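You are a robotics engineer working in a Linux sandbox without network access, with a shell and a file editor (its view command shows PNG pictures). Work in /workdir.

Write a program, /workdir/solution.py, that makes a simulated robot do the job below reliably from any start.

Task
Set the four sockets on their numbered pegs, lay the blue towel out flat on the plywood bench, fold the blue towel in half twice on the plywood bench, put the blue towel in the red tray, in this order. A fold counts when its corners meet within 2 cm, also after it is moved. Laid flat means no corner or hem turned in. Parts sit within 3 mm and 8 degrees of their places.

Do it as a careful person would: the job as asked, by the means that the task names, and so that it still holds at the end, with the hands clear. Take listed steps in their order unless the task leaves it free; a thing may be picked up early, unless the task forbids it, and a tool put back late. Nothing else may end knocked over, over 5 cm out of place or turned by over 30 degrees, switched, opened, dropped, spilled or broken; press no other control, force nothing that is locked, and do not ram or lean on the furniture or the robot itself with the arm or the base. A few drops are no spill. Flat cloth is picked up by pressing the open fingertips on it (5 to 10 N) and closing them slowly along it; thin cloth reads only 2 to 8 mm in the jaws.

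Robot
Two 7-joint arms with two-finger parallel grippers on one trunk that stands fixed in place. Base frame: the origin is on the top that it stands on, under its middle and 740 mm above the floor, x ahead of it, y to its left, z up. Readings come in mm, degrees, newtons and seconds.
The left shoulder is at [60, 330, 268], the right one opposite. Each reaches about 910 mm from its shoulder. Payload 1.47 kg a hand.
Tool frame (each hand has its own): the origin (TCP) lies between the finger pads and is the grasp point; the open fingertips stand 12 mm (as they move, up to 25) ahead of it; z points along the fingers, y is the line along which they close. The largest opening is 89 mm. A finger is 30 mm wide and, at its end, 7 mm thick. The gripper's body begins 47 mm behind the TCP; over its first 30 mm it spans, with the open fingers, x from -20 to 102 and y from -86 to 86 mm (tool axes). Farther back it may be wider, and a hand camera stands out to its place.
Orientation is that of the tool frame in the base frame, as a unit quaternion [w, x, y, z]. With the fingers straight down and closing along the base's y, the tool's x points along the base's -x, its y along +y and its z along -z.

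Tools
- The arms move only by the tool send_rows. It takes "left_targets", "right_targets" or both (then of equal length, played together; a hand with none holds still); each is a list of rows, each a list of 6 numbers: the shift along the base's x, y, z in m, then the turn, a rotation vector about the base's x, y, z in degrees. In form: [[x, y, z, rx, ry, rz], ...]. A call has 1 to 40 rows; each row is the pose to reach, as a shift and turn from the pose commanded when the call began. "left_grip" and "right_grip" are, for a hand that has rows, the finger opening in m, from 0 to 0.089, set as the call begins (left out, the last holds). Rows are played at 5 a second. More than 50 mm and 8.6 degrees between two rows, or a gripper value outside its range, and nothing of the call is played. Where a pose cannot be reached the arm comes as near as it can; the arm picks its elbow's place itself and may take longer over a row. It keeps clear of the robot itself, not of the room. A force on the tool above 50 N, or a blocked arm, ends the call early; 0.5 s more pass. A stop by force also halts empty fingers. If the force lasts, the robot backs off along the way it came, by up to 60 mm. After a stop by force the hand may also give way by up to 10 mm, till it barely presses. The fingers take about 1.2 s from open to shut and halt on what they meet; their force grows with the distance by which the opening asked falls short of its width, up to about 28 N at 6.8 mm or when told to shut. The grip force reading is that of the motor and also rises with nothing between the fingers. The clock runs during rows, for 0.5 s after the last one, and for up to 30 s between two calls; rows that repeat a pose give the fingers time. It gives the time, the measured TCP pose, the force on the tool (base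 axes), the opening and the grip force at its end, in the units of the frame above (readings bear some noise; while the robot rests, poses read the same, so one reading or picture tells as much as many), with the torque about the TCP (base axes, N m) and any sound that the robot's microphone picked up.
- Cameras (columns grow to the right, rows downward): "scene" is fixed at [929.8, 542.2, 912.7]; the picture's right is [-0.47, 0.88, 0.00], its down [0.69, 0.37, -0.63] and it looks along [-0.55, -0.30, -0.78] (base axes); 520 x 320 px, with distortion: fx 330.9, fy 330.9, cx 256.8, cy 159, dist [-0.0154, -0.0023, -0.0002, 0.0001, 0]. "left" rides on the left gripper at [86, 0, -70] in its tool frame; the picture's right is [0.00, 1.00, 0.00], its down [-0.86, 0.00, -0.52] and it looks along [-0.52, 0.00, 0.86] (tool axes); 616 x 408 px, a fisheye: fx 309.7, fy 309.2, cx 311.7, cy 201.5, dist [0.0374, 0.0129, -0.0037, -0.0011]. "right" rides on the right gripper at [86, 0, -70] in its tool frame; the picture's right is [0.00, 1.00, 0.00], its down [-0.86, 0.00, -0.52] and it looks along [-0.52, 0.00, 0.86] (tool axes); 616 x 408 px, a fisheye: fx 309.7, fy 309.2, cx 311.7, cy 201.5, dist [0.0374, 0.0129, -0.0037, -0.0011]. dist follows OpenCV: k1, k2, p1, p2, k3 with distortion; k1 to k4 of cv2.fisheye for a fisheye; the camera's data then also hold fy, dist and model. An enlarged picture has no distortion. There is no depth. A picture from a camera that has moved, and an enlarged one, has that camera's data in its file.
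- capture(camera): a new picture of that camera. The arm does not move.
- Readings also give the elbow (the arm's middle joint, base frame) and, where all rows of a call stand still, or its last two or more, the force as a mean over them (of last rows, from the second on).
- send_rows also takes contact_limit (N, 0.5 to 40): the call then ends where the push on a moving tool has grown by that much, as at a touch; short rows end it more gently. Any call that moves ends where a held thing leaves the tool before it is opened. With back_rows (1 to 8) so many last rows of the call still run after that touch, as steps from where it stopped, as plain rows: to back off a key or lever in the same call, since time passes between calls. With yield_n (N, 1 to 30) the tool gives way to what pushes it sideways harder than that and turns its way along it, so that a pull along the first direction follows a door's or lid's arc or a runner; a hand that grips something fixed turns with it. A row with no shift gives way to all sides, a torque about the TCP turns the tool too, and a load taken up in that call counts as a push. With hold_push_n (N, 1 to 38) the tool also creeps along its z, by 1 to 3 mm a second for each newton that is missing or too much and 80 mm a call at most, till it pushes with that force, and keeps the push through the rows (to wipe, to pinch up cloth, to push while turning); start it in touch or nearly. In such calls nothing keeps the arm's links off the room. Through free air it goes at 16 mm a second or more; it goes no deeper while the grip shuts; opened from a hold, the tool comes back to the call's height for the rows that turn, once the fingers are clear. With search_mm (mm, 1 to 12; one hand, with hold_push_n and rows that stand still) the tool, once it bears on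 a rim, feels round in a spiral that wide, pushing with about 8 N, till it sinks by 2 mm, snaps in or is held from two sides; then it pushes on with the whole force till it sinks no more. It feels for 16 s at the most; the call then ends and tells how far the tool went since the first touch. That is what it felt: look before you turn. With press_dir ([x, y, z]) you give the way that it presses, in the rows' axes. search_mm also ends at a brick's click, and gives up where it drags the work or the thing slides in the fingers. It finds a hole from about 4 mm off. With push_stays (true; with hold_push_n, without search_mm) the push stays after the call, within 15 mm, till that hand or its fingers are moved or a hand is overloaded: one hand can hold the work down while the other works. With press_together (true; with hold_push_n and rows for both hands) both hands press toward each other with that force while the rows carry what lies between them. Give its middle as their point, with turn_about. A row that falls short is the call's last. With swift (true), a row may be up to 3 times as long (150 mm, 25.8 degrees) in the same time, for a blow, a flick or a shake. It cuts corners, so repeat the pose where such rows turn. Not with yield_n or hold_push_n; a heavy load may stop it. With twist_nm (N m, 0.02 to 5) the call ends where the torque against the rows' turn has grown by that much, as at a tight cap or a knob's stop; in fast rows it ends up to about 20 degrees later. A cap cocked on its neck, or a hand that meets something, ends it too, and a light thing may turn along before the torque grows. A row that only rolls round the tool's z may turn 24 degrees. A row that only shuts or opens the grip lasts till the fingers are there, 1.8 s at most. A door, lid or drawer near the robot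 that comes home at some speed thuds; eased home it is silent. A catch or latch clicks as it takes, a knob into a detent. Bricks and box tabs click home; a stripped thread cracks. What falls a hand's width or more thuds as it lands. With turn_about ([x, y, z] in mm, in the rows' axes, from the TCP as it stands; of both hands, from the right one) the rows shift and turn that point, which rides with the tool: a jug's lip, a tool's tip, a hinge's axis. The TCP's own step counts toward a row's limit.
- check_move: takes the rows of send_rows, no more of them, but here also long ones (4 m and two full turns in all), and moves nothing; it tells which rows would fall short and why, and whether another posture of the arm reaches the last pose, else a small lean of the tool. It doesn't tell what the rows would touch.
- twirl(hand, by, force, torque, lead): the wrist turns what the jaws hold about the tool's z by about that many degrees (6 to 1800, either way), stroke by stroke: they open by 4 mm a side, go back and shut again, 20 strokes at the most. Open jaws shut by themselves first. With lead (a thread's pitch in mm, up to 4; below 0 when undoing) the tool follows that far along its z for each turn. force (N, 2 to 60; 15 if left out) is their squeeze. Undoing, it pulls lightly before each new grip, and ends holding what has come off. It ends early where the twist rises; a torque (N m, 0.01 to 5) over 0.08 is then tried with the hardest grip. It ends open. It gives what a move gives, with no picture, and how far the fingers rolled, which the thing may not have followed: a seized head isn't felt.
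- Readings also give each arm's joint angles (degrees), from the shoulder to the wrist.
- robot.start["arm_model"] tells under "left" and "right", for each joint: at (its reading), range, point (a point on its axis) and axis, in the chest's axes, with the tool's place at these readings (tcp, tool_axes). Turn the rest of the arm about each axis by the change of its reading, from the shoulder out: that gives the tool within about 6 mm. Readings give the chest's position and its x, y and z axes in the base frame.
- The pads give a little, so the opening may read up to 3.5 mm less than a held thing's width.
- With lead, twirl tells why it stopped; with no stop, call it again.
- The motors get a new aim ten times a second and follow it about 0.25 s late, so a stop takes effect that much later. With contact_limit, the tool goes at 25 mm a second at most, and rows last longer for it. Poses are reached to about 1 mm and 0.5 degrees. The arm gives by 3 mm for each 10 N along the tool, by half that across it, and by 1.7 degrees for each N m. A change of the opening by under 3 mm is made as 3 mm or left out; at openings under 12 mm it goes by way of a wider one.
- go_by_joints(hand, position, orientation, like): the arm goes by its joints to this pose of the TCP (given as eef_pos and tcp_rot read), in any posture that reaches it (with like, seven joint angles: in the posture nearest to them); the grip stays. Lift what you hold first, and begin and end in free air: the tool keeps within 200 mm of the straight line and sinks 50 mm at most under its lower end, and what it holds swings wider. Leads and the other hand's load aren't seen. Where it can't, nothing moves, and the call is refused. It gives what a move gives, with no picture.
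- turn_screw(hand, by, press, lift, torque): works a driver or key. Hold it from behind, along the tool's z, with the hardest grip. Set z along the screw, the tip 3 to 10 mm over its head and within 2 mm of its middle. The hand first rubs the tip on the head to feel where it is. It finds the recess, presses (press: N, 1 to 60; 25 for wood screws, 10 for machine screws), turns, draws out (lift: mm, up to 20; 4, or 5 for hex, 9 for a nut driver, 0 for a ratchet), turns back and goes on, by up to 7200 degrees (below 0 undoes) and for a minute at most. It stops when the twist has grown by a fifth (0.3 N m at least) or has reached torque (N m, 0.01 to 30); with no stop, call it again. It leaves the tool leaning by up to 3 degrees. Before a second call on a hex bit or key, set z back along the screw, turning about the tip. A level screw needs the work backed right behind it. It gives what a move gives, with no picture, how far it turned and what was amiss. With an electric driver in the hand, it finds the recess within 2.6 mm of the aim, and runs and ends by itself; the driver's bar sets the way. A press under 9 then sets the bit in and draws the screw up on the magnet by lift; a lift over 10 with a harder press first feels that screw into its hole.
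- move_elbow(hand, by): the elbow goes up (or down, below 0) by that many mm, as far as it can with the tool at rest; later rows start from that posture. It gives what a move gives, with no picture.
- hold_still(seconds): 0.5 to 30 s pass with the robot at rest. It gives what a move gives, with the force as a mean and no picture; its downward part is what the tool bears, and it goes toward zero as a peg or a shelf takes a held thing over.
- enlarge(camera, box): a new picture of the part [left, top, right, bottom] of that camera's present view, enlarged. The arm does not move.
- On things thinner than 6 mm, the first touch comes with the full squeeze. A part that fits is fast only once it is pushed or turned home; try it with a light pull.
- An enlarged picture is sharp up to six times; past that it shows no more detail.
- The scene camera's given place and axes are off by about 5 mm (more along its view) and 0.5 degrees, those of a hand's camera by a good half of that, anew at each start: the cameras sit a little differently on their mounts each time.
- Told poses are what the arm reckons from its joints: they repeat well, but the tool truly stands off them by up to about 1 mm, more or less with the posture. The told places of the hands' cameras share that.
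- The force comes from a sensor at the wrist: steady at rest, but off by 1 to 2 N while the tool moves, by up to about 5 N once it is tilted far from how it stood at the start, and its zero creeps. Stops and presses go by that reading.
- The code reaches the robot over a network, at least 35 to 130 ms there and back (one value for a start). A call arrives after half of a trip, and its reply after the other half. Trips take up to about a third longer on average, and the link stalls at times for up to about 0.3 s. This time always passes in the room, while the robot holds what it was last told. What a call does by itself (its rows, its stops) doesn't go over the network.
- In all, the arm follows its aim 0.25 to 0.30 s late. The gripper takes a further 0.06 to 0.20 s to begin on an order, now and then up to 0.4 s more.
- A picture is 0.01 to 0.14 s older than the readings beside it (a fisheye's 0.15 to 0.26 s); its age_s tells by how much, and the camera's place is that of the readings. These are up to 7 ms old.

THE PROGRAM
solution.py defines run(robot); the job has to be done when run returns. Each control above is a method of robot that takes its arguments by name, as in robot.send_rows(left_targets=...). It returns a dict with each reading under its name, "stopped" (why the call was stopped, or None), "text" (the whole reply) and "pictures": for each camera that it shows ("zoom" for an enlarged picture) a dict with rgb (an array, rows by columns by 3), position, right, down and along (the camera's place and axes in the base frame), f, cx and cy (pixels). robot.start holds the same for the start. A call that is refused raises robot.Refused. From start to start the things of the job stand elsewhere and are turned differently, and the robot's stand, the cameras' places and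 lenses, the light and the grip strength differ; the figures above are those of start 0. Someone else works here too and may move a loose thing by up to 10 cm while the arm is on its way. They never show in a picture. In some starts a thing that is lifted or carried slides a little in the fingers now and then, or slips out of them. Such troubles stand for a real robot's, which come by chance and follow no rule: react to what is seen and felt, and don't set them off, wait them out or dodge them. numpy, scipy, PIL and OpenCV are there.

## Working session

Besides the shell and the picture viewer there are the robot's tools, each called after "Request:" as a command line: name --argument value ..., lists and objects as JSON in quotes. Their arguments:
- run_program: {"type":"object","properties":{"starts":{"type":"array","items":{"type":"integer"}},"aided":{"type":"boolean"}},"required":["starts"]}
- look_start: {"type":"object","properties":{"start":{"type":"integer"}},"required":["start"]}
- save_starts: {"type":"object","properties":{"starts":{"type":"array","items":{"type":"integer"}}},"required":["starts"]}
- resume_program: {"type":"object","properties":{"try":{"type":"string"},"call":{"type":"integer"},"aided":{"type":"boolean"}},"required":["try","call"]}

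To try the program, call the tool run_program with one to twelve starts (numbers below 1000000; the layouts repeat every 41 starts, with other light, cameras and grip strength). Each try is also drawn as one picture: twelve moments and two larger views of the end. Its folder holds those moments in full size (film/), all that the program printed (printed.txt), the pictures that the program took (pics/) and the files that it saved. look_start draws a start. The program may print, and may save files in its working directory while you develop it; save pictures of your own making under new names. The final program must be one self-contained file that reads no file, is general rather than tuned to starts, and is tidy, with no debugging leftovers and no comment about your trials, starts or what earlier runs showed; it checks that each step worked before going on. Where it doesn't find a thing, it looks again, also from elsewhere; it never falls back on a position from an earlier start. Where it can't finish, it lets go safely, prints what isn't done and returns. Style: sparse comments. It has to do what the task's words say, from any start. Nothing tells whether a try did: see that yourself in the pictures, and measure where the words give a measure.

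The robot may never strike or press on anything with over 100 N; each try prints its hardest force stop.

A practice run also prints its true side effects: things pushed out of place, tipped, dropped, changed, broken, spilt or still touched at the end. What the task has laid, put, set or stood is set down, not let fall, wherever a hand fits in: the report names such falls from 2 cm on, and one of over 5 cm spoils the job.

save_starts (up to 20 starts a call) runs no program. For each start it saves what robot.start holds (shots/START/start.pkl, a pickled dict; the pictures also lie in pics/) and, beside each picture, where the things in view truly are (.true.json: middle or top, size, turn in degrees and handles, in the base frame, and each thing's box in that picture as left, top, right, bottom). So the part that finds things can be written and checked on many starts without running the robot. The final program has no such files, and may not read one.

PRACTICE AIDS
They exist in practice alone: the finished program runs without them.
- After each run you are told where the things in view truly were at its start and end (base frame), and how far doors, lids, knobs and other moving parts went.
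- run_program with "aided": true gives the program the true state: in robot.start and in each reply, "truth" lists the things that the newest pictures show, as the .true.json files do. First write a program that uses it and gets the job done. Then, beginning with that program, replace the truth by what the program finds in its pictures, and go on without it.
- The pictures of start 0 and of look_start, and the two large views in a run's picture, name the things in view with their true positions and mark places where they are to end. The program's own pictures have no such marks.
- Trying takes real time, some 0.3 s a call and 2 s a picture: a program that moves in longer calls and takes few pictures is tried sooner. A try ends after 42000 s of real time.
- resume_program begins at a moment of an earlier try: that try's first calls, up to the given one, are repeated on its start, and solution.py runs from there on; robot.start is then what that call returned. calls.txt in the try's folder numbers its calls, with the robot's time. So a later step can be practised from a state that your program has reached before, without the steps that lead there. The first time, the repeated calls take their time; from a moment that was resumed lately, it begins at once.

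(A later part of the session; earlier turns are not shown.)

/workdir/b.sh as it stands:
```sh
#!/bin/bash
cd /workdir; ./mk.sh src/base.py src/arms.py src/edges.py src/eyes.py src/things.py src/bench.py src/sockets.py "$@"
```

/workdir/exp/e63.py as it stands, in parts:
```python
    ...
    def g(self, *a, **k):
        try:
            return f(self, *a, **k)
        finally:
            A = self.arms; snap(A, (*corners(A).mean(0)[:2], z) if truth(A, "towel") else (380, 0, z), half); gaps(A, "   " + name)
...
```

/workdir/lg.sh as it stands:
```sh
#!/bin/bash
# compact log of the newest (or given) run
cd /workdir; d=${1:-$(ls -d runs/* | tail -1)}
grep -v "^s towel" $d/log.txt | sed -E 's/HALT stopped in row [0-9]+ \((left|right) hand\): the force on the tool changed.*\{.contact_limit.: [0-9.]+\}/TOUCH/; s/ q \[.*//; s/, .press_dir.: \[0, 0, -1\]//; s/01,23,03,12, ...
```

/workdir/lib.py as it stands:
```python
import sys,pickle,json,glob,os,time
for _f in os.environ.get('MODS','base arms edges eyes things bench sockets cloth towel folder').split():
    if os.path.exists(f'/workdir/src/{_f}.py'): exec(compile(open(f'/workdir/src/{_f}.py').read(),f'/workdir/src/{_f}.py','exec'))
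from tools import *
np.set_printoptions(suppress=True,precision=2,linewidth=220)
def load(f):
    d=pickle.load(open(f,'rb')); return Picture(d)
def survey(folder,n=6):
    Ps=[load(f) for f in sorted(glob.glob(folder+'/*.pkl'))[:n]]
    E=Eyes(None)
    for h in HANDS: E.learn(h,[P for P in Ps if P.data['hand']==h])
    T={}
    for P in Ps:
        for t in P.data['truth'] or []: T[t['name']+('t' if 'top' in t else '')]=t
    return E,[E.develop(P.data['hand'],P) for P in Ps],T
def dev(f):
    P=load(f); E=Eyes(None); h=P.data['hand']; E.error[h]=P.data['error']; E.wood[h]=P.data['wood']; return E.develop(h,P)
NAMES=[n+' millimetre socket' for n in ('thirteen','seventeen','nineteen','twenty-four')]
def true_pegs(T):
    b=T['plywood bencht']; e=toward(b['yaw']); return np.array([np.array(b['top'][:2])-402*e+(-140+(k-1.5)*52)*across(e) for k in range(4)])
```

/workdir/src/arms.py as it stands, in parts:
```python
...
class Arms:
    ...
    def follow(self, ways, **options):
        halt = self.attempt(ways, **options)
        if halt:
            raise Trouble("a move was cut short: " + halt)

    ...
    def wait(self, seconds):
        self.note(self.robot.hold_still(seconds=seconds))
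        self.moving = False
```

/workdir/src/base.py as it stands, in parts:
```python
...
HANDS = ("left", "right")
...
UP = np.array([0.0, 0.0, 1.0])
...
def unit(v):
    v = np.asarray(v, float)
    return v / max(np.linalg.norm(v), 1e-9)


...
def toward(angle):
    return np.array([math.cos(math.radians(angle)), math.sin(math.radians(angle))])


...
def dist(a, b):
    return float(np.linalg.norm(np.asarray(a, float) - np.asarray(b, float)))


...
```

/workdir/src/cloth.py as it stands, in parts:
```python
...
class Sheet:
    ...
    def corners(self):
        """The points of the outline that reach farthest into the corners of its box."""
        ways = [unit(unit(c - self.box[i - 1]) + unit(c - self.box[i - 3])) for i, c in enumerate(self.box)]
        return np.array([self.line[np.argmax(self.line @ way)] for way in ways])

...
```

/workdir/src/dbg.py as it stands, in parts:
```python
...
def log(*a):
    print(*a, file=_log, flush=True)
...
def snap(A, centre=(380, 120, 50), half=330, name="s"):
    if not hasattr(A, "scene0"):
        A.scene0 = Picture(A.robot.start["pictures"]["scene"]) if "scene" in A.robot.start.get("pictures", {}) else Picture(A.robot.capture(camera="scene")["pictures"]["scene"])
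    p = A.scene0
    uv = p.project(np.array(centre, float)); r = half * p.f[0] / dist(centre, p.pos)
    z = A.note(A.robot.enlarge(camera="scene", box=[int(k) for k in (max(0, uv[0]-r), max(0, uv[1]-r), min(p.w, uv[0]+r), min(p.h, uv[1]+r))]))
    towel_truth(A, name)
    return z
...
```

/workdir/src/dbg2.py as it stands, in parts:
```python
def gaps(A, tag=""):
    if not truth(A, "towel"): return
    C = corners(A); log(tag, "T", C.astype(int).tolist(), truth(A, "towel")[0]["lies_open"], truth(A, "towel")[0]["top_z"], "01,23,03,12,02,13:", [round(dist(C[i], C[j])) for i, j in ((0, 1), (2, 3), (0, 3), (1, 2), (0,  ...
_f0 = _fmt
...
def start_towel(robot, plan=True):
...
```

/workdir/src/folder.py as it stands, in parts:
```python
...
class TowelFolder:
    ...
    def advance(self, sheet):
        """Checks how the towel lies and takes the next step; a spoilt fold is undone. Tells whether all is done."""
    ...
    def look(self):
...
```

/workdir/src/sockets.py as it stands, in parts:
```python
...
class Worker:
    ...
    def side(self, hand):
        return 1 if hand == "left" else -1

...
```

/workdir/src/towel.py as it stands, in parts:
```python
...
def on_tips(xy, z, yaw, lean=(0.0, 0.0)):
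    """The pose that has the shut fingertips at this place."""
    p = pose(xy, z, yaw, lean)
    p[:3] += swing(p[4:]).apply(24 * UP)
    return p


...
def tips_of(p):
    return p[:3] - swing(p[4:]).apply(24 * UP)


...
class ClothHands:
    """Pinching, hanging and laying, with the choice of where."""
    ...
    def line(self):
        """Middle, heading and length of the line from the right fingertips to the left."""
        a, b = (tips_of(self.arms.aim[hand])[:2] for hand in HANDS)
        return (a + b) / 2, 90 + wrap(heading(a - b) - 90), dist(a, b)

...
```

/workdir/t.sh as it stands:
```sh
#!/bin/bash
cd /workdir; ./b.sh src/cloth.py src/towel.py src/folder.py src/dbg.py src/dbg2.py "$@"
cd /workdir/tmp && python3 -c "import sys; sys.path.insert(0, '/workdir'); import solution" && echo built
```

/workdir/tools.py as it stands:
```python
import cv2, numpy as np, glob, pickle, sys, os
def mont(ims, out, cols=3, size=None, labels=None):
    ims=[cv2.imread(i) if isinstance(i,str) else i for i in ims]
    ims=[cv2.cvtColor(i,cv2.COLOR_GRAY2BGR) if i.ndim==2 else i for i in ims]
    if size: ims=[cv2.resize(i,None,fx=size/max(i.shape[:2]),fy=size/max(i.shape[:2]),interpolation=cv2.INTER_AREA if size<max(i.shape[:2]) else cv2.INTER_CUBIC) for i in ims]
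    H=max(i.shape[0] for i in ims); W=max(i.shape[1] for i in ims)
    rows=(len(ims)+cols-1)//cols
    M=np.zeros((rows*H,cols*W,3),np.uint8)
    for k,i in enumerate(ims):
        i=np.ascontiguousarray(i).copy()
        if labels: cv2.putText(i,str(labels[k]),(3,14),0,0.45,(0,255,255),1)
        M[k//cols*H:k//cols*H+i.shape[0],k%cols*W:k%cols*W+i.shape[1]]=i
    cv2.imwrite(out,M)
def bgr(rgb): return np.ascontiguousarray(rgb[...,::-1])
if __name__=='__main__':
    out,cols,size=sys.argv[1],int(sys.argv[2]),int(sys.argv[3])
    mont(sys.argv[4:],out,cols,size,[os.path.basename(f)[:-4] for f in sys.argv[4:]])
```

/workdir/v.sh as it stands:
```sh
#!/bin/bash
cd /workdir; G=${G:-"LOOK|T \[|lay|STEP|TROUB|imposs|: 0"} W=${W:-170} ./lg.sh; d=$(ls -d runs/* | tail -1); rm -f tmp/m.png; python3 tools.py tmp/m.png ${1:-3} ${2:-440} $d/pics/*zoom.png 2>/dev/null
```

```bash
cd /workdir && cat > tmp/hg.py <<'E'
import re,glob,ast,numpy as np
for d in sorted(glob.glob('runs/*')):
    try: L=open(d+'/log.txt').read().split('\n')
    except: continue
    prev=None
    for l in L:
        m=re.search(r'(\w*) T (\[\[.*\]\]) ([\d.]+) ([\d.]+) 01.*\[(.*)\]',l)
        if not m: continue
        C=np.array(ast.literal_eval(m.group(2)),float); g=list(map(int,m.group(5).split(',')))
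        if prev is not None and prev[1][0]>400 and prev[2]>0.9 and g[0]<80 and g[1]<80:
            e=C[3]+C[2]-C[0]-C[1]; e/=np.linalg.norm(e)
            n=np.array([0,0,1.]) if m.group(1)=='HANG' else np.cross([0,0,1.],e)
            print(d[5:],m.group(1),'flat',prev[1],'shear',prev[1][4]-prev[1][5],'gaps',g[:2],'lat',[round((C[1]-C[0])@e),round((C[2]-C[3])@e)],'len',[round((C[1]-C[0])@n),round((C[2]-C[3])@n)])
        prev=(C,g,float(m.group(3)))
E
python3 tmp/hg.py | tail -70; ls old
```

```text
038_start17  flat [441, 448, 289, 283, 533, 524] shear 9 gaps [10, 5] lat [6, 2] len [7, 5]
051_start0  flat [444, 449, 288, 283, 530, 530] shear 0 gaps [3, 9] lat [0, -4] len [-3, -7]
051_start3  flat [439, 447, 288, 288, 531, 526] shear 5 gaps [14, 4] lat [8, 3] len [10, 3]
072_start1  flat [455, 446, 282, 295, 541, 528] shear 13 gaps [10, 8] lat [4, 7] len [9, 3]
080_start1  flat [455, 446, 282, 295, 541, 528] shear 13 gaps [11, 25] lat [3, 16] len [10, 19]
087_start13 HANG flat [451, 454, 289, 283, 538, 532] shear 6 gaps [7, 5] lat [4, 5] len [1, -2]
090_start17 HANG flat [449, 450, 295, 290, 529, 543] shear -14 gaps [4, 5] lat [2, -4] len [-2, 3]
090_start26 HANG flat [452, 441, 282, 292, 541, 520] shear 21 gaps [10, 21] lat [9, 14] len [1, -5]
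090_start26 HANG flat [450, 442, 284, 289, 542, 518] shear 24 gaps [13, 27] lat [9, 18] len [1, -6]
090_start3 HANG flat [446, 451, 280, 295, 547, 517] shear 30 gaps [22, 15] lat [1, 4] len [19, -1]
090_start38 HANG flat [443, 456, 284, 294, 543, 526] shear 17 gaps [19, 22] lat [6, 9] len [10, 0]
090_start7 HANG flat [454, 454, 288, 296, 548, 532] shear 16 gaps [13, 15] lat [9, 15] len [0, -2]
091_start7 HANG flat [454, 454, 288, 296, 548, 532] shear 16 gaps [13, 16] lat [9, 16] len [0, -2]
096_start7 HANG flat [454, 454, 288, 296, 548, 532] shear 16 gaps [13, 14] lat [10, 14] len [0, -2]
102_start7 HANG flat [454, 454, 288, 296, 548, 532] shear 16 gaps [13, 14] lat [10, 14] len [0, -2]
103_start7 HANG flat [454, 454, 288, 296, 548, 532] shear 16 gaps [13, 15] lat [9, 15] len [0, -2]
104_start7 HANG flat [454, 454, 288, 296, 548, 532] shear 16 gaps [13, 15] lat [9, 15] len [0, -2]
105_start7 HANG flat [454, 454, 288, 296, 548, 532] shear 16 gaps [26, 4] lat [5, -1] len [23, -2]
106_start3 HANG flat [446, 446, 286, 295, 548, 516] shear 32 gaps [15, 33] lat [13, 16] len [4, 0]
107_start1 HANG flat [453, 447, 289, 294, 549, 524] shear 25 gaps [21, 6] lat [-1, -1] len [20, -1]
107_start13 HANG flat [451, 445, 292, 286, 545, 521] shear 24 gaps [13, 11] lat [12, 9] len [2, -6]
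107_start2 HANG flat [441, 457, 291, 297, 542, 531] shear 11 gaps [15, 11] lat [4, 10] len [4, 1]
107_start21 HANG flat [449, 443, 286, 289, 547, 514] shear 33 gaps [16, 17] lat [12, 12] len [0, -8]
109_start3 HANG flat [449, 454, 283, 296, 546, 526] shear 20 gaps [13, 18] lat [9, 18] len [2, -1]
arms.py
cloth.py
cloth2.py
cloth3.py
folder.py
folder2.py
folder3.py
folder4.py
folder5.py
sockets.py
src_090
src_107
towel.py
towel2.py
towel3.py
towel4.py
towel5.py
```

```bash
cd /workdir && cat > tmp/hg2.py <<'E'
import re,glob,ast,numpy as np
for d in sorted(glob.glob('runs/08[6-9]*')+glob.glob('runs/090*')+glob.glob('runs/107*')+glob.glob('runs/109*')):
    L=open(d+'/log.txt').read().split('\n'); out=[]
    for l in L:
        if 'STEP' in l and l.split('STEP ')[1] in('spread','flatten'): out.append(l.split('STEP ')[1][:2])
        m=re.search(r'(\w*) T (\[\[.*\]\]) ([\d.]+) ([\d.]+) 01.*\[(.*)\]',l)
        if not m: continue
        g=list(map(int,m.group(5).split(',')))
        if m.group(1)=='PEEK' and max(g[4:])>480: out.append('D02' if g[4]>g[5] else 'D13')
        elif m.group(1)=='' and float(m.group(3))>0.93:
            s=f'{g[4]}/{g[5]}'
            if not out or out[-1]!=s: out.append(s)
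    if out: print(d[5:],' '.join(out))
E
python3 tmp/hg2.py; ls sim; grep -h -m1 -o '"name": "blue towel"[^}]*' shots/3/pics/*.true.json | head -2
```

```text
086_start0 D02 D13
086_start1 D02 D13
086_start12 D02 D13 D13
086_start13 D02 D02
086_start17 D13
086_start21 D02 D02
086_start26 D02 D02
086_start3 D02 542/514 sp D13 D13
086_start38 D13 D13 D13
086_start6 D02
086_start7 D02 D13 D02
087_start0 D02 D02 541/521 sp
087_start1 D02 D13
087_start12 D02 D02 D02
087_start13 D02 543/525 sp 547/531 sp 528/527 sp 538/532
087_start17 D02 539/524 sp
087_start2 D02 D02 D13 D13
087_start21 D02 D02 D02 541/517 sp
087_start26 D02 D02 D13
087_start3 D02 546/521 sp 531/528 sp 527/535 sp
087_start38 D02 541/524 sp
087_start7 D02 544/511 sp 544/511 sp D13
090_start0 D02 D13 sp
090_start1 D02 D02 D02 D02 sp sp sp D13 D13
090_start12 D02 D02 D02 D02 536/522 fl
090_start13 D02 D02 D02 D02 D02 D02
090_start17 D13 D13 D13 531/526 fl 529/543
090_start2 D02 D02 543/525 fl
090_start21 D02 D02 D02 D02 D02 D02
090_start26 D02 541/520 D02 D02 542/518
090_start3 D02 534/518 fl 547/517
090_start38 D02 543/521 fl 543/521 fl 543/521 fl 543/526
090_start6 D02 sp sp sp
090_start7 D02 539/512 fl 547/510 fl 548/532
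107_start0 D02 D02 sp 534/534
107_start1 D02 541/527 fl 549/524 D02 sp sp sp
107_start12 D02 D02 D02 D02 sp 537/506 fl 541/505 fl
107_start13 D02 D02 539/524 fl 539/524 fl 539/524 fl 539/524 sp 545/521 D02
107_start17 D02 D02 D02 537/518 fl 537/518 fl 537/518 fl 537/518 sp
107_start2 D02 542/524 fl 542/531
107_start21 D02 D02 540/514 fl 547/514 D02 D02
107_start26 D02 sp sp 535/536
107_start3 D02 546/526
107_start38 D02 D02 D02 D02 D02 D02 D02 D02 D02
107_start6 D02 D02 fl 539/511 fl 539/511 fl 539/511 sp 468/529 sp
107_start7 D02 539/515 fl 549/516 fl 548/516 fl 549/516 sp
109_start3 546/526 D02 542/503 fl
MUJOCO_LOG.TXT
cl.py
d1.py
d1.txt
d1_0.png
d1_1.png
d1_2.png
d1_3.png
h1.py
"name": "blue towel", "centre": [390.0, 137.0, 18.0], "corners": [[256.0, 138.0, 20.0], [230.0, 77.0, 23.0], [436.0, 60.0, 5.0], [514.0, 185.0, 12.0]], "top_z": 55.0, "own_corners": [[348.0, 77.0, 3.0], [497.0, 156.0, 1.0], [451.0, 201.0, 21.0], [238.0, 85.0, 1.0]], "lies_open": 0.24, "box": [21, -60, 200, 172]
"name": "blue towel", "centre": [390.0, 137.0, 18.0], "corners": [[256.0, 138.0, 20.0], [230.0, 77.0, 23.0], [436.0, 60.0, 5.0], [514.0, 185.0, 12.0]], "top_z": 55.0, "own_corners": [[348.0, 77.0, 3.0], [497.0, 156.0, 1.0], [451.0, 201.0, 21.0], [238.0, 85.0, 1.0]], "lies_open": 0.24, "box": [368, -80, 516, 147]
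```

```bash
cd /workdir && for r in 107_start0 107_start26 087_start13 087_start3 107_start13 107_start12; do echo $r; grep -E " T \[|STEP (sp|fl|fo|unp)|lay ->|tauten" runs/$r/log.txt | sed 's/01,23,03,12,02,13://; s/, /,/g' | uniq | cut -c1-140 | head -24 | tail -20; done
```

```text
107_start0
   PEEK T [[226,-135,1],[470,201,5],[348,395,27],[449,-6,1]] 0.47 54.0  [415,414,258,230,544,208]
[322.4 #40 cpu0.0] tauten  -> 396.67
   HANG T [[426,-42,74],[384,391,110],[346,406,330],[433,-16,291]] 0.14 356.0  [437,433,219,224,522,448]
[325.6 #40 cpu0.0] tauten  -> 399.14
[329.4 #40 cpu0.0] tauten  -> 388.81
[334.2 #40 cpu0.0] tauten  -> 366.97
[338.9 #40 cpu0.0] tauten  -> 346.03
[344.6 #40 cpu0.0] tauten  -> 337.63
[354.2 #40 cpu0.0] tauten  -> 401.61
[364.4 #40] STEP unpinch
 T [[147,-12,1],[500,273,1],[627,126,4],[355,-218,1]] 0.86 22.0  [454,439,293,194,499,512]
[385.6 #41] STEP spread
[420.1 #43 cpu0.0] tauten  -> 400.37
   HANG T [[183,-10,294],[499,243,282],[553,217,71],[199,-50,61]] 0.21 318.0  [405,444,237,219,488,474]
[430.2 #43] STEP unpinch
 T [[78,63,1],[423,353,1],[608,129,1],[263,-156,1]] 0.98 9.0  [451,447,287,291,534,534]
[446.1 #44] STEP fold
 T [[78,63,1],[423,353,1],[608,129,1],[263,-156,1]] 0.98 9.0  [451,447,287,291,534,534]
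[455.9 #45] STEP fold
 T [[78,63,1],[423,353,1],[608,129,1],[263,-156,1]] 0.98 9.0  [451,447,287,291,534,534]
107_start26
   HANG T [[285,-22,313],[362,382,281],[299,397,211],[301,92,132]] 0.17 328.0  [413,315,215,95,431,332]
[274.8 #39 cpu0.0] tauten  -> 417.64
[327.7 #43 cpu0.0] tauten  -> 427.17
[361.9 #46 cpu0.0] tauten  -> 494.57
   PEEK T [[306,-28,10],[342,373,2],[517,299,1],[322,-58,1]] 0.55 49.0  [403,407,35,190,389,431]
[397.7 #48 cpu0.0] tauten  -> 421.91
   HANG T [[339,-130,218],[467,282,88],[498,317,287],[335,-84,292]] 0.14 347.0  [451,433,87,204,479,439]
[400.9 #48 cpu0.0] tauten  -> 411.27
[407.8 #48 cpu0.0] tauten  -> 397.19
[413.5 #48 cpu0.0] tauten  -> 375.32
[417.2 #48 cpu0.0] tauten  -> 369.23
[424.2 #48 cpu0.0] tauten  -> 405.35
[433.8 #48] STEP unpinch
 T [[267,-130,3],[432,280,6],[657,162,1],[342,-163,1]] 0.63 41.0  [442,453,82,254,487,452]
[448.2 #49] STEP spread
[486.1 #51 cpu0.0] tauten  -> 401.44
   HANG T [[279,-128,297],[434,266,305],[481,243,66],[294,-155,86]] 0.14 321.0  [423,440,213,245,481,495]
[496.8 #51] STEP unpinch
 T [[144,34,14],[406,394,4],[614,192,1],[293,-128,1]] 0.91 21.0  [445,453,220,290,496,534]
[513.0 #52] STEP spread
087_start13
   HANG T [[258,-183,343],[413,212,297],[426,233,76],[244,-173,97]] 0.2 354.0  [427,445,247,222,522,466]
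[281.3 #38] STEP unpinch
 T [[482,-170,1],[418,273,1],[123,238,1],[202,-206,1]] 0.98 16.0  [448,451,282,297,543,525]
[297.5 #39] STEP spread
[328.1 #41 cpu0.0] tauten  -> 395.55
   HANG T [[464,-166,294],[398,253,281],[346,276,65],[435,-165,64]] 0.17 318.0  [424,450,232,223,512,472]
[340.5 #41] STEP unpinch
 T [[492,-230,1],[496,225,2],[200,232,1],[211,-223,1]] 1.0 13.0  [455,455,281,296,547,531]
[355.5 #42] STEP spread
[380.5 #44 cpu0.0] tauten  -> 393.42
   HANG T [[452,-218,280],[476,205,280],[416,219,64],[455,-227,79]] 0.18 317.0  [424,448,201,225,489,477]
[391.8 #44] STEP unpinch
 T [[474,-216,5],[500,221,1],[206,239,1],[206,-216,1]] 0.95 20.0  [438,455,268,295,528,527]
[408.1 #45] STEP spread
[435.8 #47 cpu0.0] tauten  -> 391.46
   HANG T [[251,-229,65],[251,218,43],[236,210,279],[236,-203,278]] 0.14 314.0  [448,413,215,237,489,482]
[447.5 #47] STEP unpinch
 T [[466,-226,1],[461,225,1],[178,229,1],[177,-225,1]] 0.99 13.0  [451,454,289,283,538,532]
[463.9 #48] STEP fold
[488.1 #50 cpu0.0] tauten  -> 258.74
087_start3
[263.6 #40 cpu0.0] tauten  -> 520.00
   PEEK T [[372,570,28],[279,147,1],[487,40,1],[327,316,1]] 0.4 41.0  [434,319,259,234,543,176]
[301.2 #42 cpu0.0] tauten  -> 414.55
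   HANG T [[375,576,331],[299,147,285],[358,95,76],[369,533,52]] 0.13 340.0  [438,439,282,223,545,456]
[314.1 #42] STEP unpinch
 T [[409,330,3],[57,52,1],[230,-186,3],[576,98,1]] 0.97 12.0  [449,448,286,294,546,521]
[330.7 #43] STEP spread
[368.7 #45 cpu0.0] tauten  -> 400.54
   HANG T [[546,165,70],[235,-149,44],[231,-169,291],[559,101,289]] 0.14 320.0  [443,425,229,248,510,477]
[379.9 #45] STEP unpinch
 T [[412,312,2],[138,-49,1],[342,-214,2],[636,127,1]] 0.96 15.0  [453,450,291,262,531,528]
[395.0 #46] STEP spread
[436.6 #48 cpu0.0] tauten  -> 404.38
   HANG T [[427,278,286],[162,-49,285],[176,-102,79],[427,261,45]] 0.15 319.0  [421,443,242,213,500,473]
[447.6 #48] STEP unpinch
 T [[408,348,1],[68,50,1],[264,-159,4],[593,153,1]] 0.97 14.0  [452,453,269,287,527,535]
[464.0 #49] STEP spread
[505.1 #51 cpu0.0] tauten  -> 394.84
   HANG T [[553,193,76],[231,-123,76],[264,-119,292],[571,150,287]] 0.2 322.0  [451,408,216,219,477,484]
[516.3 #51] STEP unpinch
107_start13
   PEEK T [[448,-128,3],[407,275,1],[459,418,29],[301,19,1]] 0.44 53.0  [405,430,208,155,547,277]
[319.1 #40 cpu0.0] tauten  -> 405.97
   HANG T [[365,-15,65],[513,404,104],[463,429,332],[318,23,289]] 0.19 353.0  [446,433,232,235,527,466]
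[323.6 #40 cpu0.0] tauten  -> 397.60
[329.2 #40 cpu0.0] tauten  -> 407.34
[333.4 #40 cpu0.0] tauten  -> 399.67
[337.3 #40 cpu0.0] tauten  -> 407.63
[347.9 #40] STEP unpinch
 T [[463,-210,3],[469,244,2],[193,257,1],[173,-188,1]] 0.98 21.0  [454,445,291,276,539,524]
[367.4 #41] STEP flatten
 T [[463,-210,3],[469,244,2],[193,257,1],[173,-188,1]] 0.98 21.0  [454,445,291,276,539,524]
[377.6 #42] STEP flatten
 T [[463,-210,3],[469,244,2],[193,257,1],[173,-188,1]] 0.98 21.0  [454,445,291,276,539,524]
[388.1 #43] STEP flatten
 T [[463,-210,3],[469,244,2],[193,257,1],[173,-188,1]] 0.98 21.0  [454,445,291,276,539,524]
[397.9 #44] STEP spread
[423.8 #46 cpu0.0] tauten  -> 396.17
   HANG T [[456,-194,303],[452,229,285],[398,254,70],[437,-188,60]] 0.19 316.0  [423,444,244,223,508,474]
[437.2 #46] STEP unpinch
 T [[501,-224,3],[503,227,2],[217,241,1],[210,-204,1]] 0.99 15.0  [451,445,292,286,545,521]
107_start12
   PEEK T [[311,-48,5],[495,324,4],[300,496,36],[458,109,1]] 0.49 43.0  [415,419,215,262,545,218]
[476.3 #51 cpu0.0] tauten  -> 520.00
   PEEK T [[303,-45,3],[502,320,4],[300,493,38],[454,103,1]] 0.49 42.0  [416,421,211,268,539,222]
[537.8 #55 cpu0.0] tauten  -> 520.00
   PEEK T [[300,-41,30],[500,338,4],[325,505,5],[455,118,1]] 0.48 54.0  [429,408,224,242,547,225]
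[576.3 #57 cpu0.0] tauten  -> 395.65
   HANG T [[297,-46,333],[482,338,284],[471,370,68],[309,-32,107]] 0.18 357.0  [429,435,227,219,523,445]
[579.7 #57 cpu0.0] tauten  -> 388.74
[583.4 #57 cpu0.0] tauten  -> 364.51
[587.2 #57 cpu0.0] tauten  -> 347.56
[591.9 #57 cpu0.0] tauten  -> 337.86
[599.1 #57 cpu0.0] tauten  -> 381.03
[608.3 #57] STEP unpinch
 T [[357,-184,20],[652,135,5],[433,334,2],[186,-33,1]] 0.92 37.0  [435,442,229,296,524,495]
[627.7 #58] STEP spread
[653.7 #60 cpu0.0] tauten  -> 413.86
   HANG T [[177,-93,94],[432,265,29],[444,318,284],[199,-25,276]] 0.17 316.0  [444,422,196,261,526,447]
[665.6 #60] STEP unpinch
 T [[267,-196,1],[581,126,5],[381,329,1],[94,-12,1]] 0.97 14.0  [450,446,253,285,537,506]
[681.6 #61] STEP flatten
```

```bash
cd /workdir && K=1 H=300 python3 looks.py 4 107_0:44 107_26:55 107_3:39 107_21:56 107_13:47 107_1:42 107_2:41 107_7:57
```

```text
(no output)
```

View /workdir/tmp/m.png

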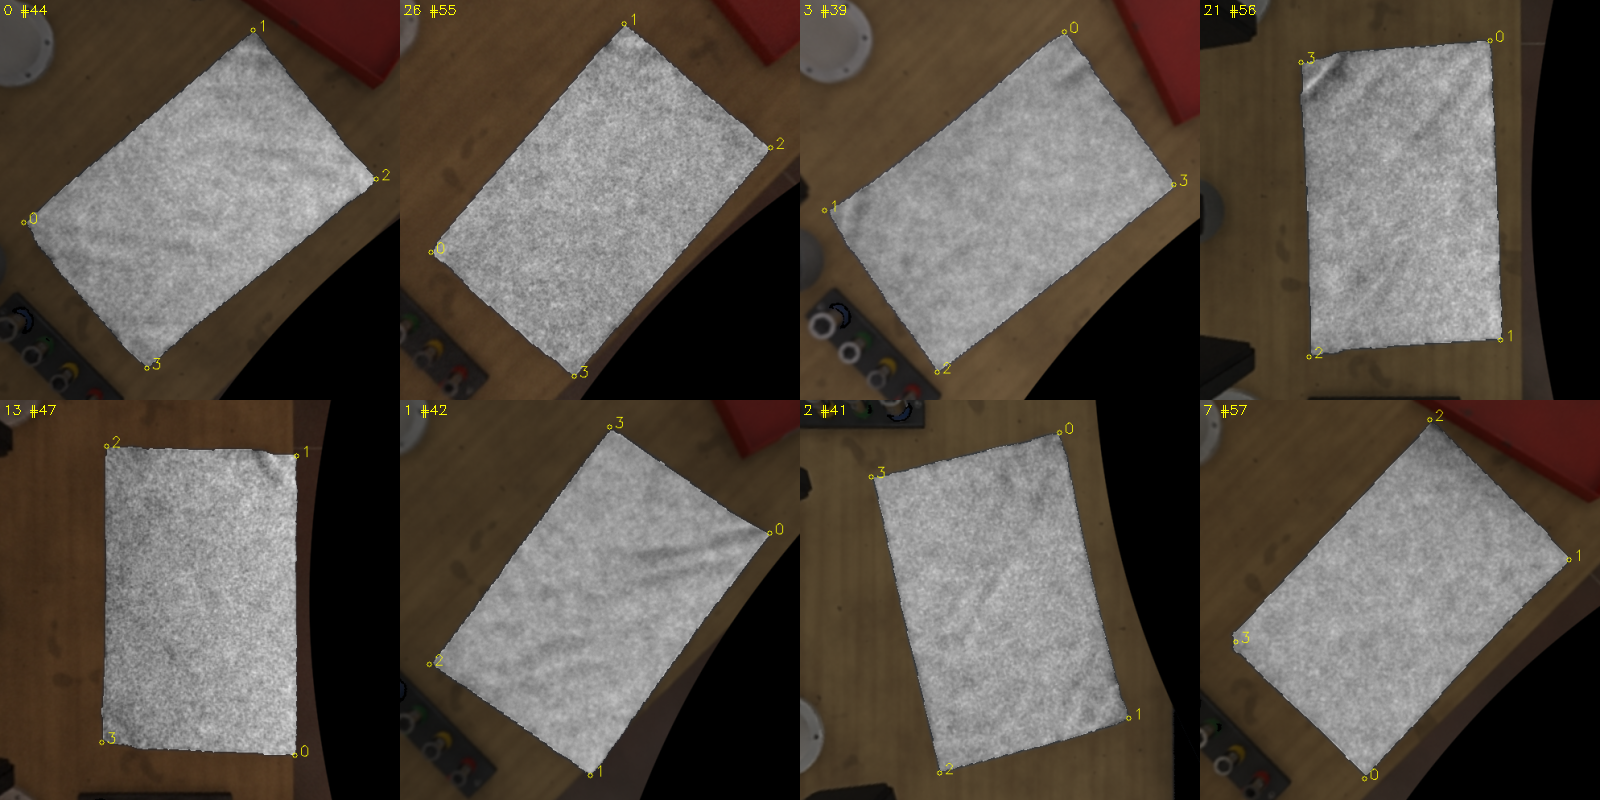

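```bash
cd /workdir && cat > exp/e71.py <<'E'
def rel(A, tag):
    C = corners(A); e = unit(C[3] + C[2] - C[0] - C[1]); up = unit(UP - (UP @ e) * e)
    log("   REL", tag, "lat", round((C[1] - C[0]) @ e), round((C[2] - C[3]) @ e), "len", round((C[1] - C[0]) @ up), round((C[2] - C[3]) @ up), "mean lat", round((C.mean(0) - (tips_of(A.aim["left"]) + tips_of(A.aim["right"])) / 2) @ e), "gaps", round(dist(C[0], C[1])), round(dist(C[2], C[3])))
def _lay(self, places):
    A, turns = self.arms, self.turns(); middle, angle, span = self.line()
    mid = np.array([400., 30]); span -= 3
    def tilted(t):
        ways = {}
        for h in HANDS:
            s = self.worker.side(h) * span / 2
            ways[h] = on_tips(mid + s * toward(t)[0] * toward(90), 370 + s * toward(t)[1], 90 + turns[h], 0.7 * t * toward(90))
        return ways
    A.follow({h: [p] for h, p in tilted(0).items()}, speed=140); A.wait(0.5)
    snap(A, (*mid, 270), 280); rel(A, "start")
    for t in (20, 35, 50, -35, 20):
        A.follow({h: [tilted(u)[h] for u in (t / 2, t)] for h in HANDS}); A.wait(0.5)
        snap(A, (*mid, 270), 280); rel(A, t)
        A.follow({h: [tilted(u)[h] for u in (t / 2, 0)] for h in HANDS}); A.wait(0.5)
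        snap(A, (*mid, 270), 280); rel(A, "  back")
    raise SystemError
ClothHands.lay = _lay
def run(robot):
    F = start_towel(robot)
    with contextlib.suppress(SystemError): F.advance(F.look())
E
./t.sh exp/e30.py exp/e71.py
```

```text
built
```

Request:
resume_program --try "107_start3" --call 225 --aided true

```text
start 3: the program ran to its end; ended at 424 s after 68 calls; force stops 0; side effects: shop towel is still touched; picture: runs/110_start3/film.png
truly, at the start (base frame, mm): thirteen millimetre socket middle [334.0, -87.0, 19.0], turned -30.0 degrees; seventeen millimetre socket middle [231.0, 64.0, 19.0], turned 93.0 degrees; nineteen millimetre socket middle [351.0, 40.0, 19.0], turned 35.0 degrees; twenty-four millimetre socket middle [140.0, -26.0, 19.0], turned 165.0 degrees; blue towel middle [390.0, 137.0, 18.0], its own corners [[348.0, 77.0, 3.0], [497.0, 156.0, 1.0], [451.0, 201.0, 21.0], [238.0, 85.0, 1.0]], 24% lying open; plywood bench top [318.0, 247.0, 0.0], turned 45.0 degrees; red tray top [616.0, 393.0, 4.0], turned 26.0 degrees; red tray middle [616.0, 393.0, 15.0], turned 26.0 degrees
truly, at the end (base frame, mm): thirteen millimetre socket middle [189.0, -191.0, 31.0], turned -46.0 degrees; seventeen millimetre socket middle [151.0, -154.0, 31.0], turned 135.0 degrees; nineteen millimetre socket middle [114.0, -117.0, 31.0], turned 45.0 degrees; twenty-four millimetre socket middle [77.0, -81.0, 31.0], turned 136.0 degrees; blue towel middle [401.0, 29.0, 264.0], its own corners [[412.0, 177.0, 155.0], [404.0, 170.0, 157.0], [388.0, -124.0, 155.0], [394.0, -111.0, 158.0]], 6% lying open; plywood bench top [318.0, 247.0, 0.0], turned 45.0 degrees; red tray top [616.0, 393.0, 4.0], turned 26.0 degrees
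```

```bash
cd /workdir; G="LOOK|T \[|lay|STEP|TROUB|imposs|REL|pairs|HALT [^s]|blocked" ./v.sh 4 400
```

```text
[356.5 #3] LOOK Sheet(area 97.4 box 458x291 hid 0 ([ 225. -163.] a88 f3) ([577. 112.] a93 f4) ([416. 336.] a91 f5) ([62. 75.] a93 f3)) misfit [13, 93, 140] faults [0.8 0.
 T [[414, 343, 2], [54, 74, 1], [223, -169, 2], [579, 113, 1]] 0.98 10.0 [449, 454, 283, 296, 546, 526]
[356.5 #3] STEP fold
 HANG T [[242, 217, 32], [238, 205, 34], [397, -41, 29], [390, -25, 31]] 0.05 258.0 [13, 18, 284, 293, 301, 276]
 REL start lat 8 16 len 1 -2 mean lat 0 gaps 11 18
 REL 20 lat 10 13 len 1 -1 mean lat 14 gaps 22 14
 REL back lat 7 14 len 1 -2 mean lat 1 gaps 9 15
 REL 35 lat -2 14 len -7 3 mean lat 50 gaps 33 17
 REL back lat 7 13 len 1 -2 mean lat 2 gaps 11 14
 REL 50 lat -2 14 len -14 11 mean lat 112 gaps 29 19
 REL back lat 6 12 len 1 -2 mean lat 2 gaps 9 15
 REL -35 lat 6 10 len -2 2 mean lat -47 gaps 14 41
 REL back lat 7 13 len 1 -2 mean lat 1 gaps 11 14
 REL 20 lat 13 10 len 0 -1 mean lat 16 gaps 23 11
 REL back lat 7 13 len 2 -3 mean lat 2 gaps 11 15
```

View /workdir/tmp/m.png

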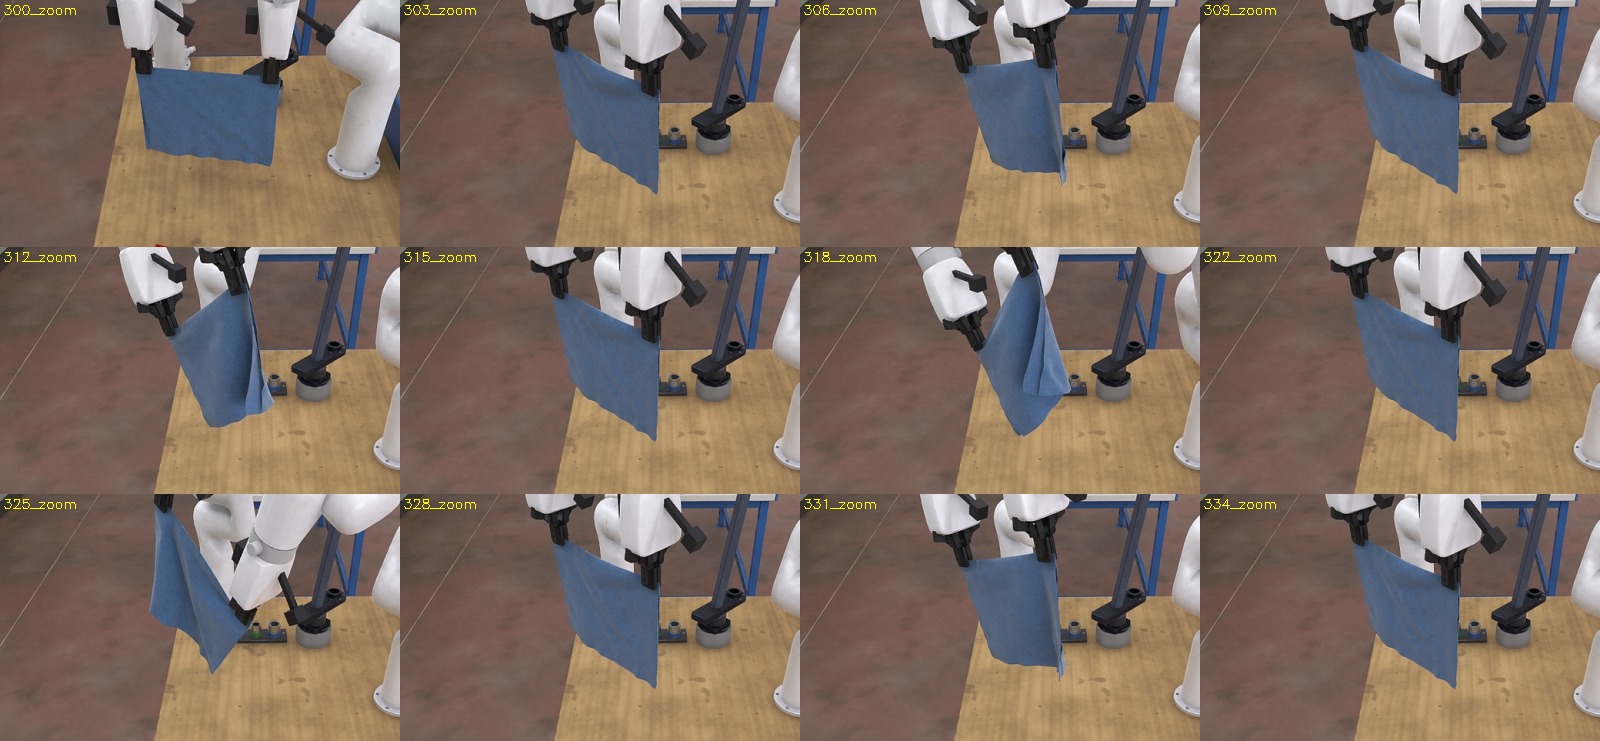

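```bash
cd /workdir && cat > tmp/hg3.py <<'E'
import re,glob,ast,numpy as np
for d in sorted(glob.glob('runs/090*')+glob.glob('runs/107*')+glob.glob('runs/109*')):
    L=open(d+'/log.txt').read().split('\n'); out=[]; st=''
    for i,l in enumerate(L):
        if 'STEP' in l: st=l.split('STEP ')[1]
        if 'tauten' in l and st=='catch':
            F=[np.array(re.search(r'F \[(.*?)\]',x).group(1).split(),float) for x in L[i-2:i] if 'F [' in x]
            out.append(l.split('-> ')[1][:3]+(f'({(F[1]-F[0])[1]/2:.1f})' if len(F)==2 else ''))
        m=re.search(r'(\w*) T (\[\[.*\]\]) ([\d.]+) ([\d.]+) 01.*\[(.*)\]',l)
        if not m: continue
        g=list(map(int,m.group(5).split(',')))
        if m.group(1)=='PEEK' and st=='take_peak': out.append(('D02' if g[4]>g[5] else 'D13')+f':{max(g[4:])}')
    if out: print(d[5:],' '.join(out))
E
python3 tmp/hg3.py
```

```text
090_start0 520(1.5) D02:530 520(1.1) D13:519 489(2.0) D13:443
090_start1 520(1.1) D02:545 520(0.9) D02:547 520(0.9) D02:543 520(1.2) D02:538 476(1.8) 518(2.0) D13:528 520(1.6) D13:501
090_start12 520(1.1) D02:525 520(0.9) D02:543 520(1.4) D02:540 520(0.9) D02:541
090_start13 520(1.4) D02:530 520(1.2) D02:549 520(0.9) D02:539 520(1.0) D02:538 520(0.8) D02:542 520(0.9) D02:547
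090_start17 520(1.0) D13:517 520(1.4) D13:499 520(1.2) D13:503
090_start2 520(0.9) D02:538 520(0.8) D02:539
090_start21 520(1.0) D02:539 520(0.5) D02:542 520(0.8) D02:540 520(0.9) D02:543 520(0.5) D02:542 520(0.8) D02:539
090_start26 520(1.4) D02:542 520(0.5) D02:542 520(0.7) D02:536
090_start3 520(1.9) D02:527
090_start38 520 D02:524 346(2.0) 369(2.2) 365(1.8) 355(1.8)
090_start6 520(0.6) D02:547
090_start7 520(0.6) D02:545
107_start0 520(1.1) D02:524 520(1.2) D02:544
107_start1 520(1.5) D02:527 520(1.0) D02:546
107_start12 520(1.2) D02:540 520(1.2) D02:545 520(1.6) D02:539 520(1.4) D02:547
107_start13 520(1.4) D02:529 520(1.7) D02:547 299(2.0) 339(3.0) 337(1.9) 344(2.3) 520(2.2) D02:501
107_start17 520(0.7) D02:545 520(0.9) D02:535 520(0.6) D02:531 495(2.2) D13:420 485(1.4) D13:459
107_start2 520(1.4) D02:533 342(1.2) 337(1.6) 336(1.1) 347(2.1)
107_start21 520(1.5) D02:525 520(1.2) D02:532 520(0.1) D02:544 520(0.3) D02:545
107_start26 520(1.9) D02:504 427(1.6) 494(1.9) D13:431
107_start3 520(0.9) D02:547
107_start38 520(0.6) D02:545 520(0.8) D02:545 520(1.0) D02:535 520(1.1) D02:546 520(1.0) D02:535 520(0.8) D02:540 520(1.1) D02:536 520(0.8) D02:544 520(0.9) D02:545
107_start6 470(2.0) 520(2.0) D02:463 517(1.8) D02:515 520(1.0) D02:538
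107_start7 520(0.3) D02:542 486(1.1) D13:440 520(1.8) D13:452
109_start3 301(2.8) 362(2.1) 520(1.5) D02:544
```

```bash
cd /workdir && for r in 3 0 1 2 7 12 38; do echo == $r; grep -E "TAIL|tauten.*(520|4[89].\.)|find_tail" runs/107_start$r/log.txt | cut -c1-110 | head -9; done
```

```text
== 3
[196.0 #33 cpu0.3] find_tail  -> Tail([300.   8. 320.] d0.7 [ 95 -16   8  45] c3)
    TAIL [[302, 8, 319], [333, 96, 384]] hold z 668.0
[234.4 #36 cpu0.2] find_tail  -> Tail([324.  -5. 329.] d0.9 [75  8 16 45] c3)
    TAIL [[324, -7, 328], [323, 83, 424]] hold z 858.0
[250.3 #36 cpu0.0] tauten  -> 520.00
== 0
[183.4 #31 cpu0.3] find_tail  -> Tail([366. -38. 399.] d0.4 [140   8  24  37] c7)
    TAIL [[370, -45, 396], [265, 5, 429]] hold z 668.0
[218.1 #34 cpu0.2] find_tail  -> Tail([260.  13. 345.] d0.2 [20 -8 24 45] c6)
    TAIL [[260, 14, 346], [265, -1, 417]] hold z 858.0
[233.2 #34 cpu0.0] tauten  -> 520.00
[271.5 #38 cpu0.2] find_tail  -> Tail([271.  28. 335.] d0.1 [70 -8 16 45] c5)
    TAIL [[270, 26, 336], [252, -5, 417]] hold z 858.0
[286.8 #38 cpu0.0] tauten  -> 520.00
== 1
[183.7 #31 cpu0.2] find_tail  -> Tail([237.  47. 324.] d0.0 [80 24 -8 45] c4)
    TAIL [[236, 48, 324], [311, 83, 378]] hold z 668.0
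[219.2 #34 cpu0.2] find_tail  -> Tail([327. -39. 348.] d0.1 [35  8  8 45] c3)
    TAIL [[327, -41, 347], [244, -4, 454]] hold z 858.0
[230.5 #37 cpu0.2] find_tail  -> Tail([278. -41. 346.] d0.1 [165   8  -8  45] c1)
    TAIL [[275, -41, 346], [243, 45, 454]] hold z 858.0
[248.8 #37 cpu0.0] tauten  -> 520.00
[428.1 #47 cpu0.2] find_tail  -> Tail([289.  23. 319.] d0.4 [135  -8   0  45] c1)
    TAIL [[289, 22, 316], [319, -41, 334]] hold z 668.0
== 2
[194.2 #33 cpu0.3] find_tail  -> Tail([253.   7. 368.] d0.0 [105  16 -16  37] c4)
    TAIL [[251, 6, 368], [258, -71, 474]] hold z 668.0
[230.7 #36 cpu0.2] find_tail  -> Tail([351. -95. 349.] d0.2 [170   0  16  45] c6)
    TAIL [[352, -98, 348], [370, -56, 454]] hold z 858.0
[246.9 #36 cpu0.0] tauten  -> 520.00
[418.7 #46 cpu0.3] find_tail  -> Tail([310. -87. 375.] d0.5 [160   8  -8  45] c2)
    TAIL [[312, -89, 375], [354, -122, 379]] hold z 668.0
[453.3 #47 cpu0.1] find_tail  -> None
    TAIL [[348, -149, 557], [316, -170, 591]] hold z 858.0
== 7
[334.0 #39 cpu0.2] find_tail  -> Tail([330.  25. 429.] d0.0 [30  8  8 45] c1)
    TAIL [[328, 26, 428], [298, -76, 449]] hold z 668.0
[346.3 #42 cpu0.3] find_tail  -> Tail([329.   8. 429.] d0.8 [160 -16  -8  45] c4)
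    TAIL [[327, 9, 429], [237, -49, 449]] hold z 668.0
[385.6 #45 cpu0.2] find_tail  -> Tail([293.  29. 341.] d0.1 [130  -8  -8  37] c8)
    TAIL [[294, 29, 342], [326, 80, 444]] hold z 858.0
[398.1 #48 cpu0.2] find_tail  -> Tail([306.  34. 340.] d0.1 [ 15   8 -16  45] c4)
    TAIL [[307, 33, 341], [365, 33, 444]] hold z 858.0
[416.1 #48 cpu0.0] tauten  -> 520.00
== 12
[278.7 #33 cpu0.1] find_tail  -> None
    TAIL [[277, -19, 241], [307, 53, 282]] hold z 668.0
[286.1 #34 cpu0.1] find_tail  -> None
    TAIL [[277, -20, 162], [308, 53, 202]] hold z 588.0
[299.5 #37 cpu0.4] find_tail  -> Tail([275. -23. 330.] d0.7 [115   0 -16  45] c10)
    TAIL [[277, -20, 331], [308, 53, 372]] hold z 758.0
[333.9 #40 cpu0.3] find_tail  -> Tail([327.  72. 334.] d0.2 [155  -8   8  45] c2)
    TAIL [[325, 72, 336], [235, -77, 450]] hold z 858.0
[345.0 #43 cpu0.3] find_tail  -> Tail([284.  76. 335.] d0.0 [ 0  0 -8 45] c1)
== 38
[217.4 #34 cpu0.3] find_tail  -> Tail([324.   6. 366.] d0.1 [105 -24   0  45] c5)
    TAIL [[327, 9, 368], [336, -32, 413]] hold z 668.0
[252.2 #37 cpu0.3] find_tail  -> Tail([ 283. -103.  333.] d0.0 [170  16   8  45] c5)
    TAIL [[283, -102, 333], [346, 9, 422]] hold z 858.0
[266.9 #37 cpu0.0] tauten  -> 520.00
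[309.4 #41 cpu0.3] find_tail  -> Tail([330. -85. 330.] d0.2 [ 80  -8 -16  45] c5)
    TAIL [[331, -84, 329], [330, 9, 417]] hold z 858.0
[326.8 #41 cpu0.0] tauten  -> 520.00
[414.5 #46 cpu0.3] find_tail  -> Tail([316. -88. 335.] d0.0 [55 -8  8 45] c2)
```

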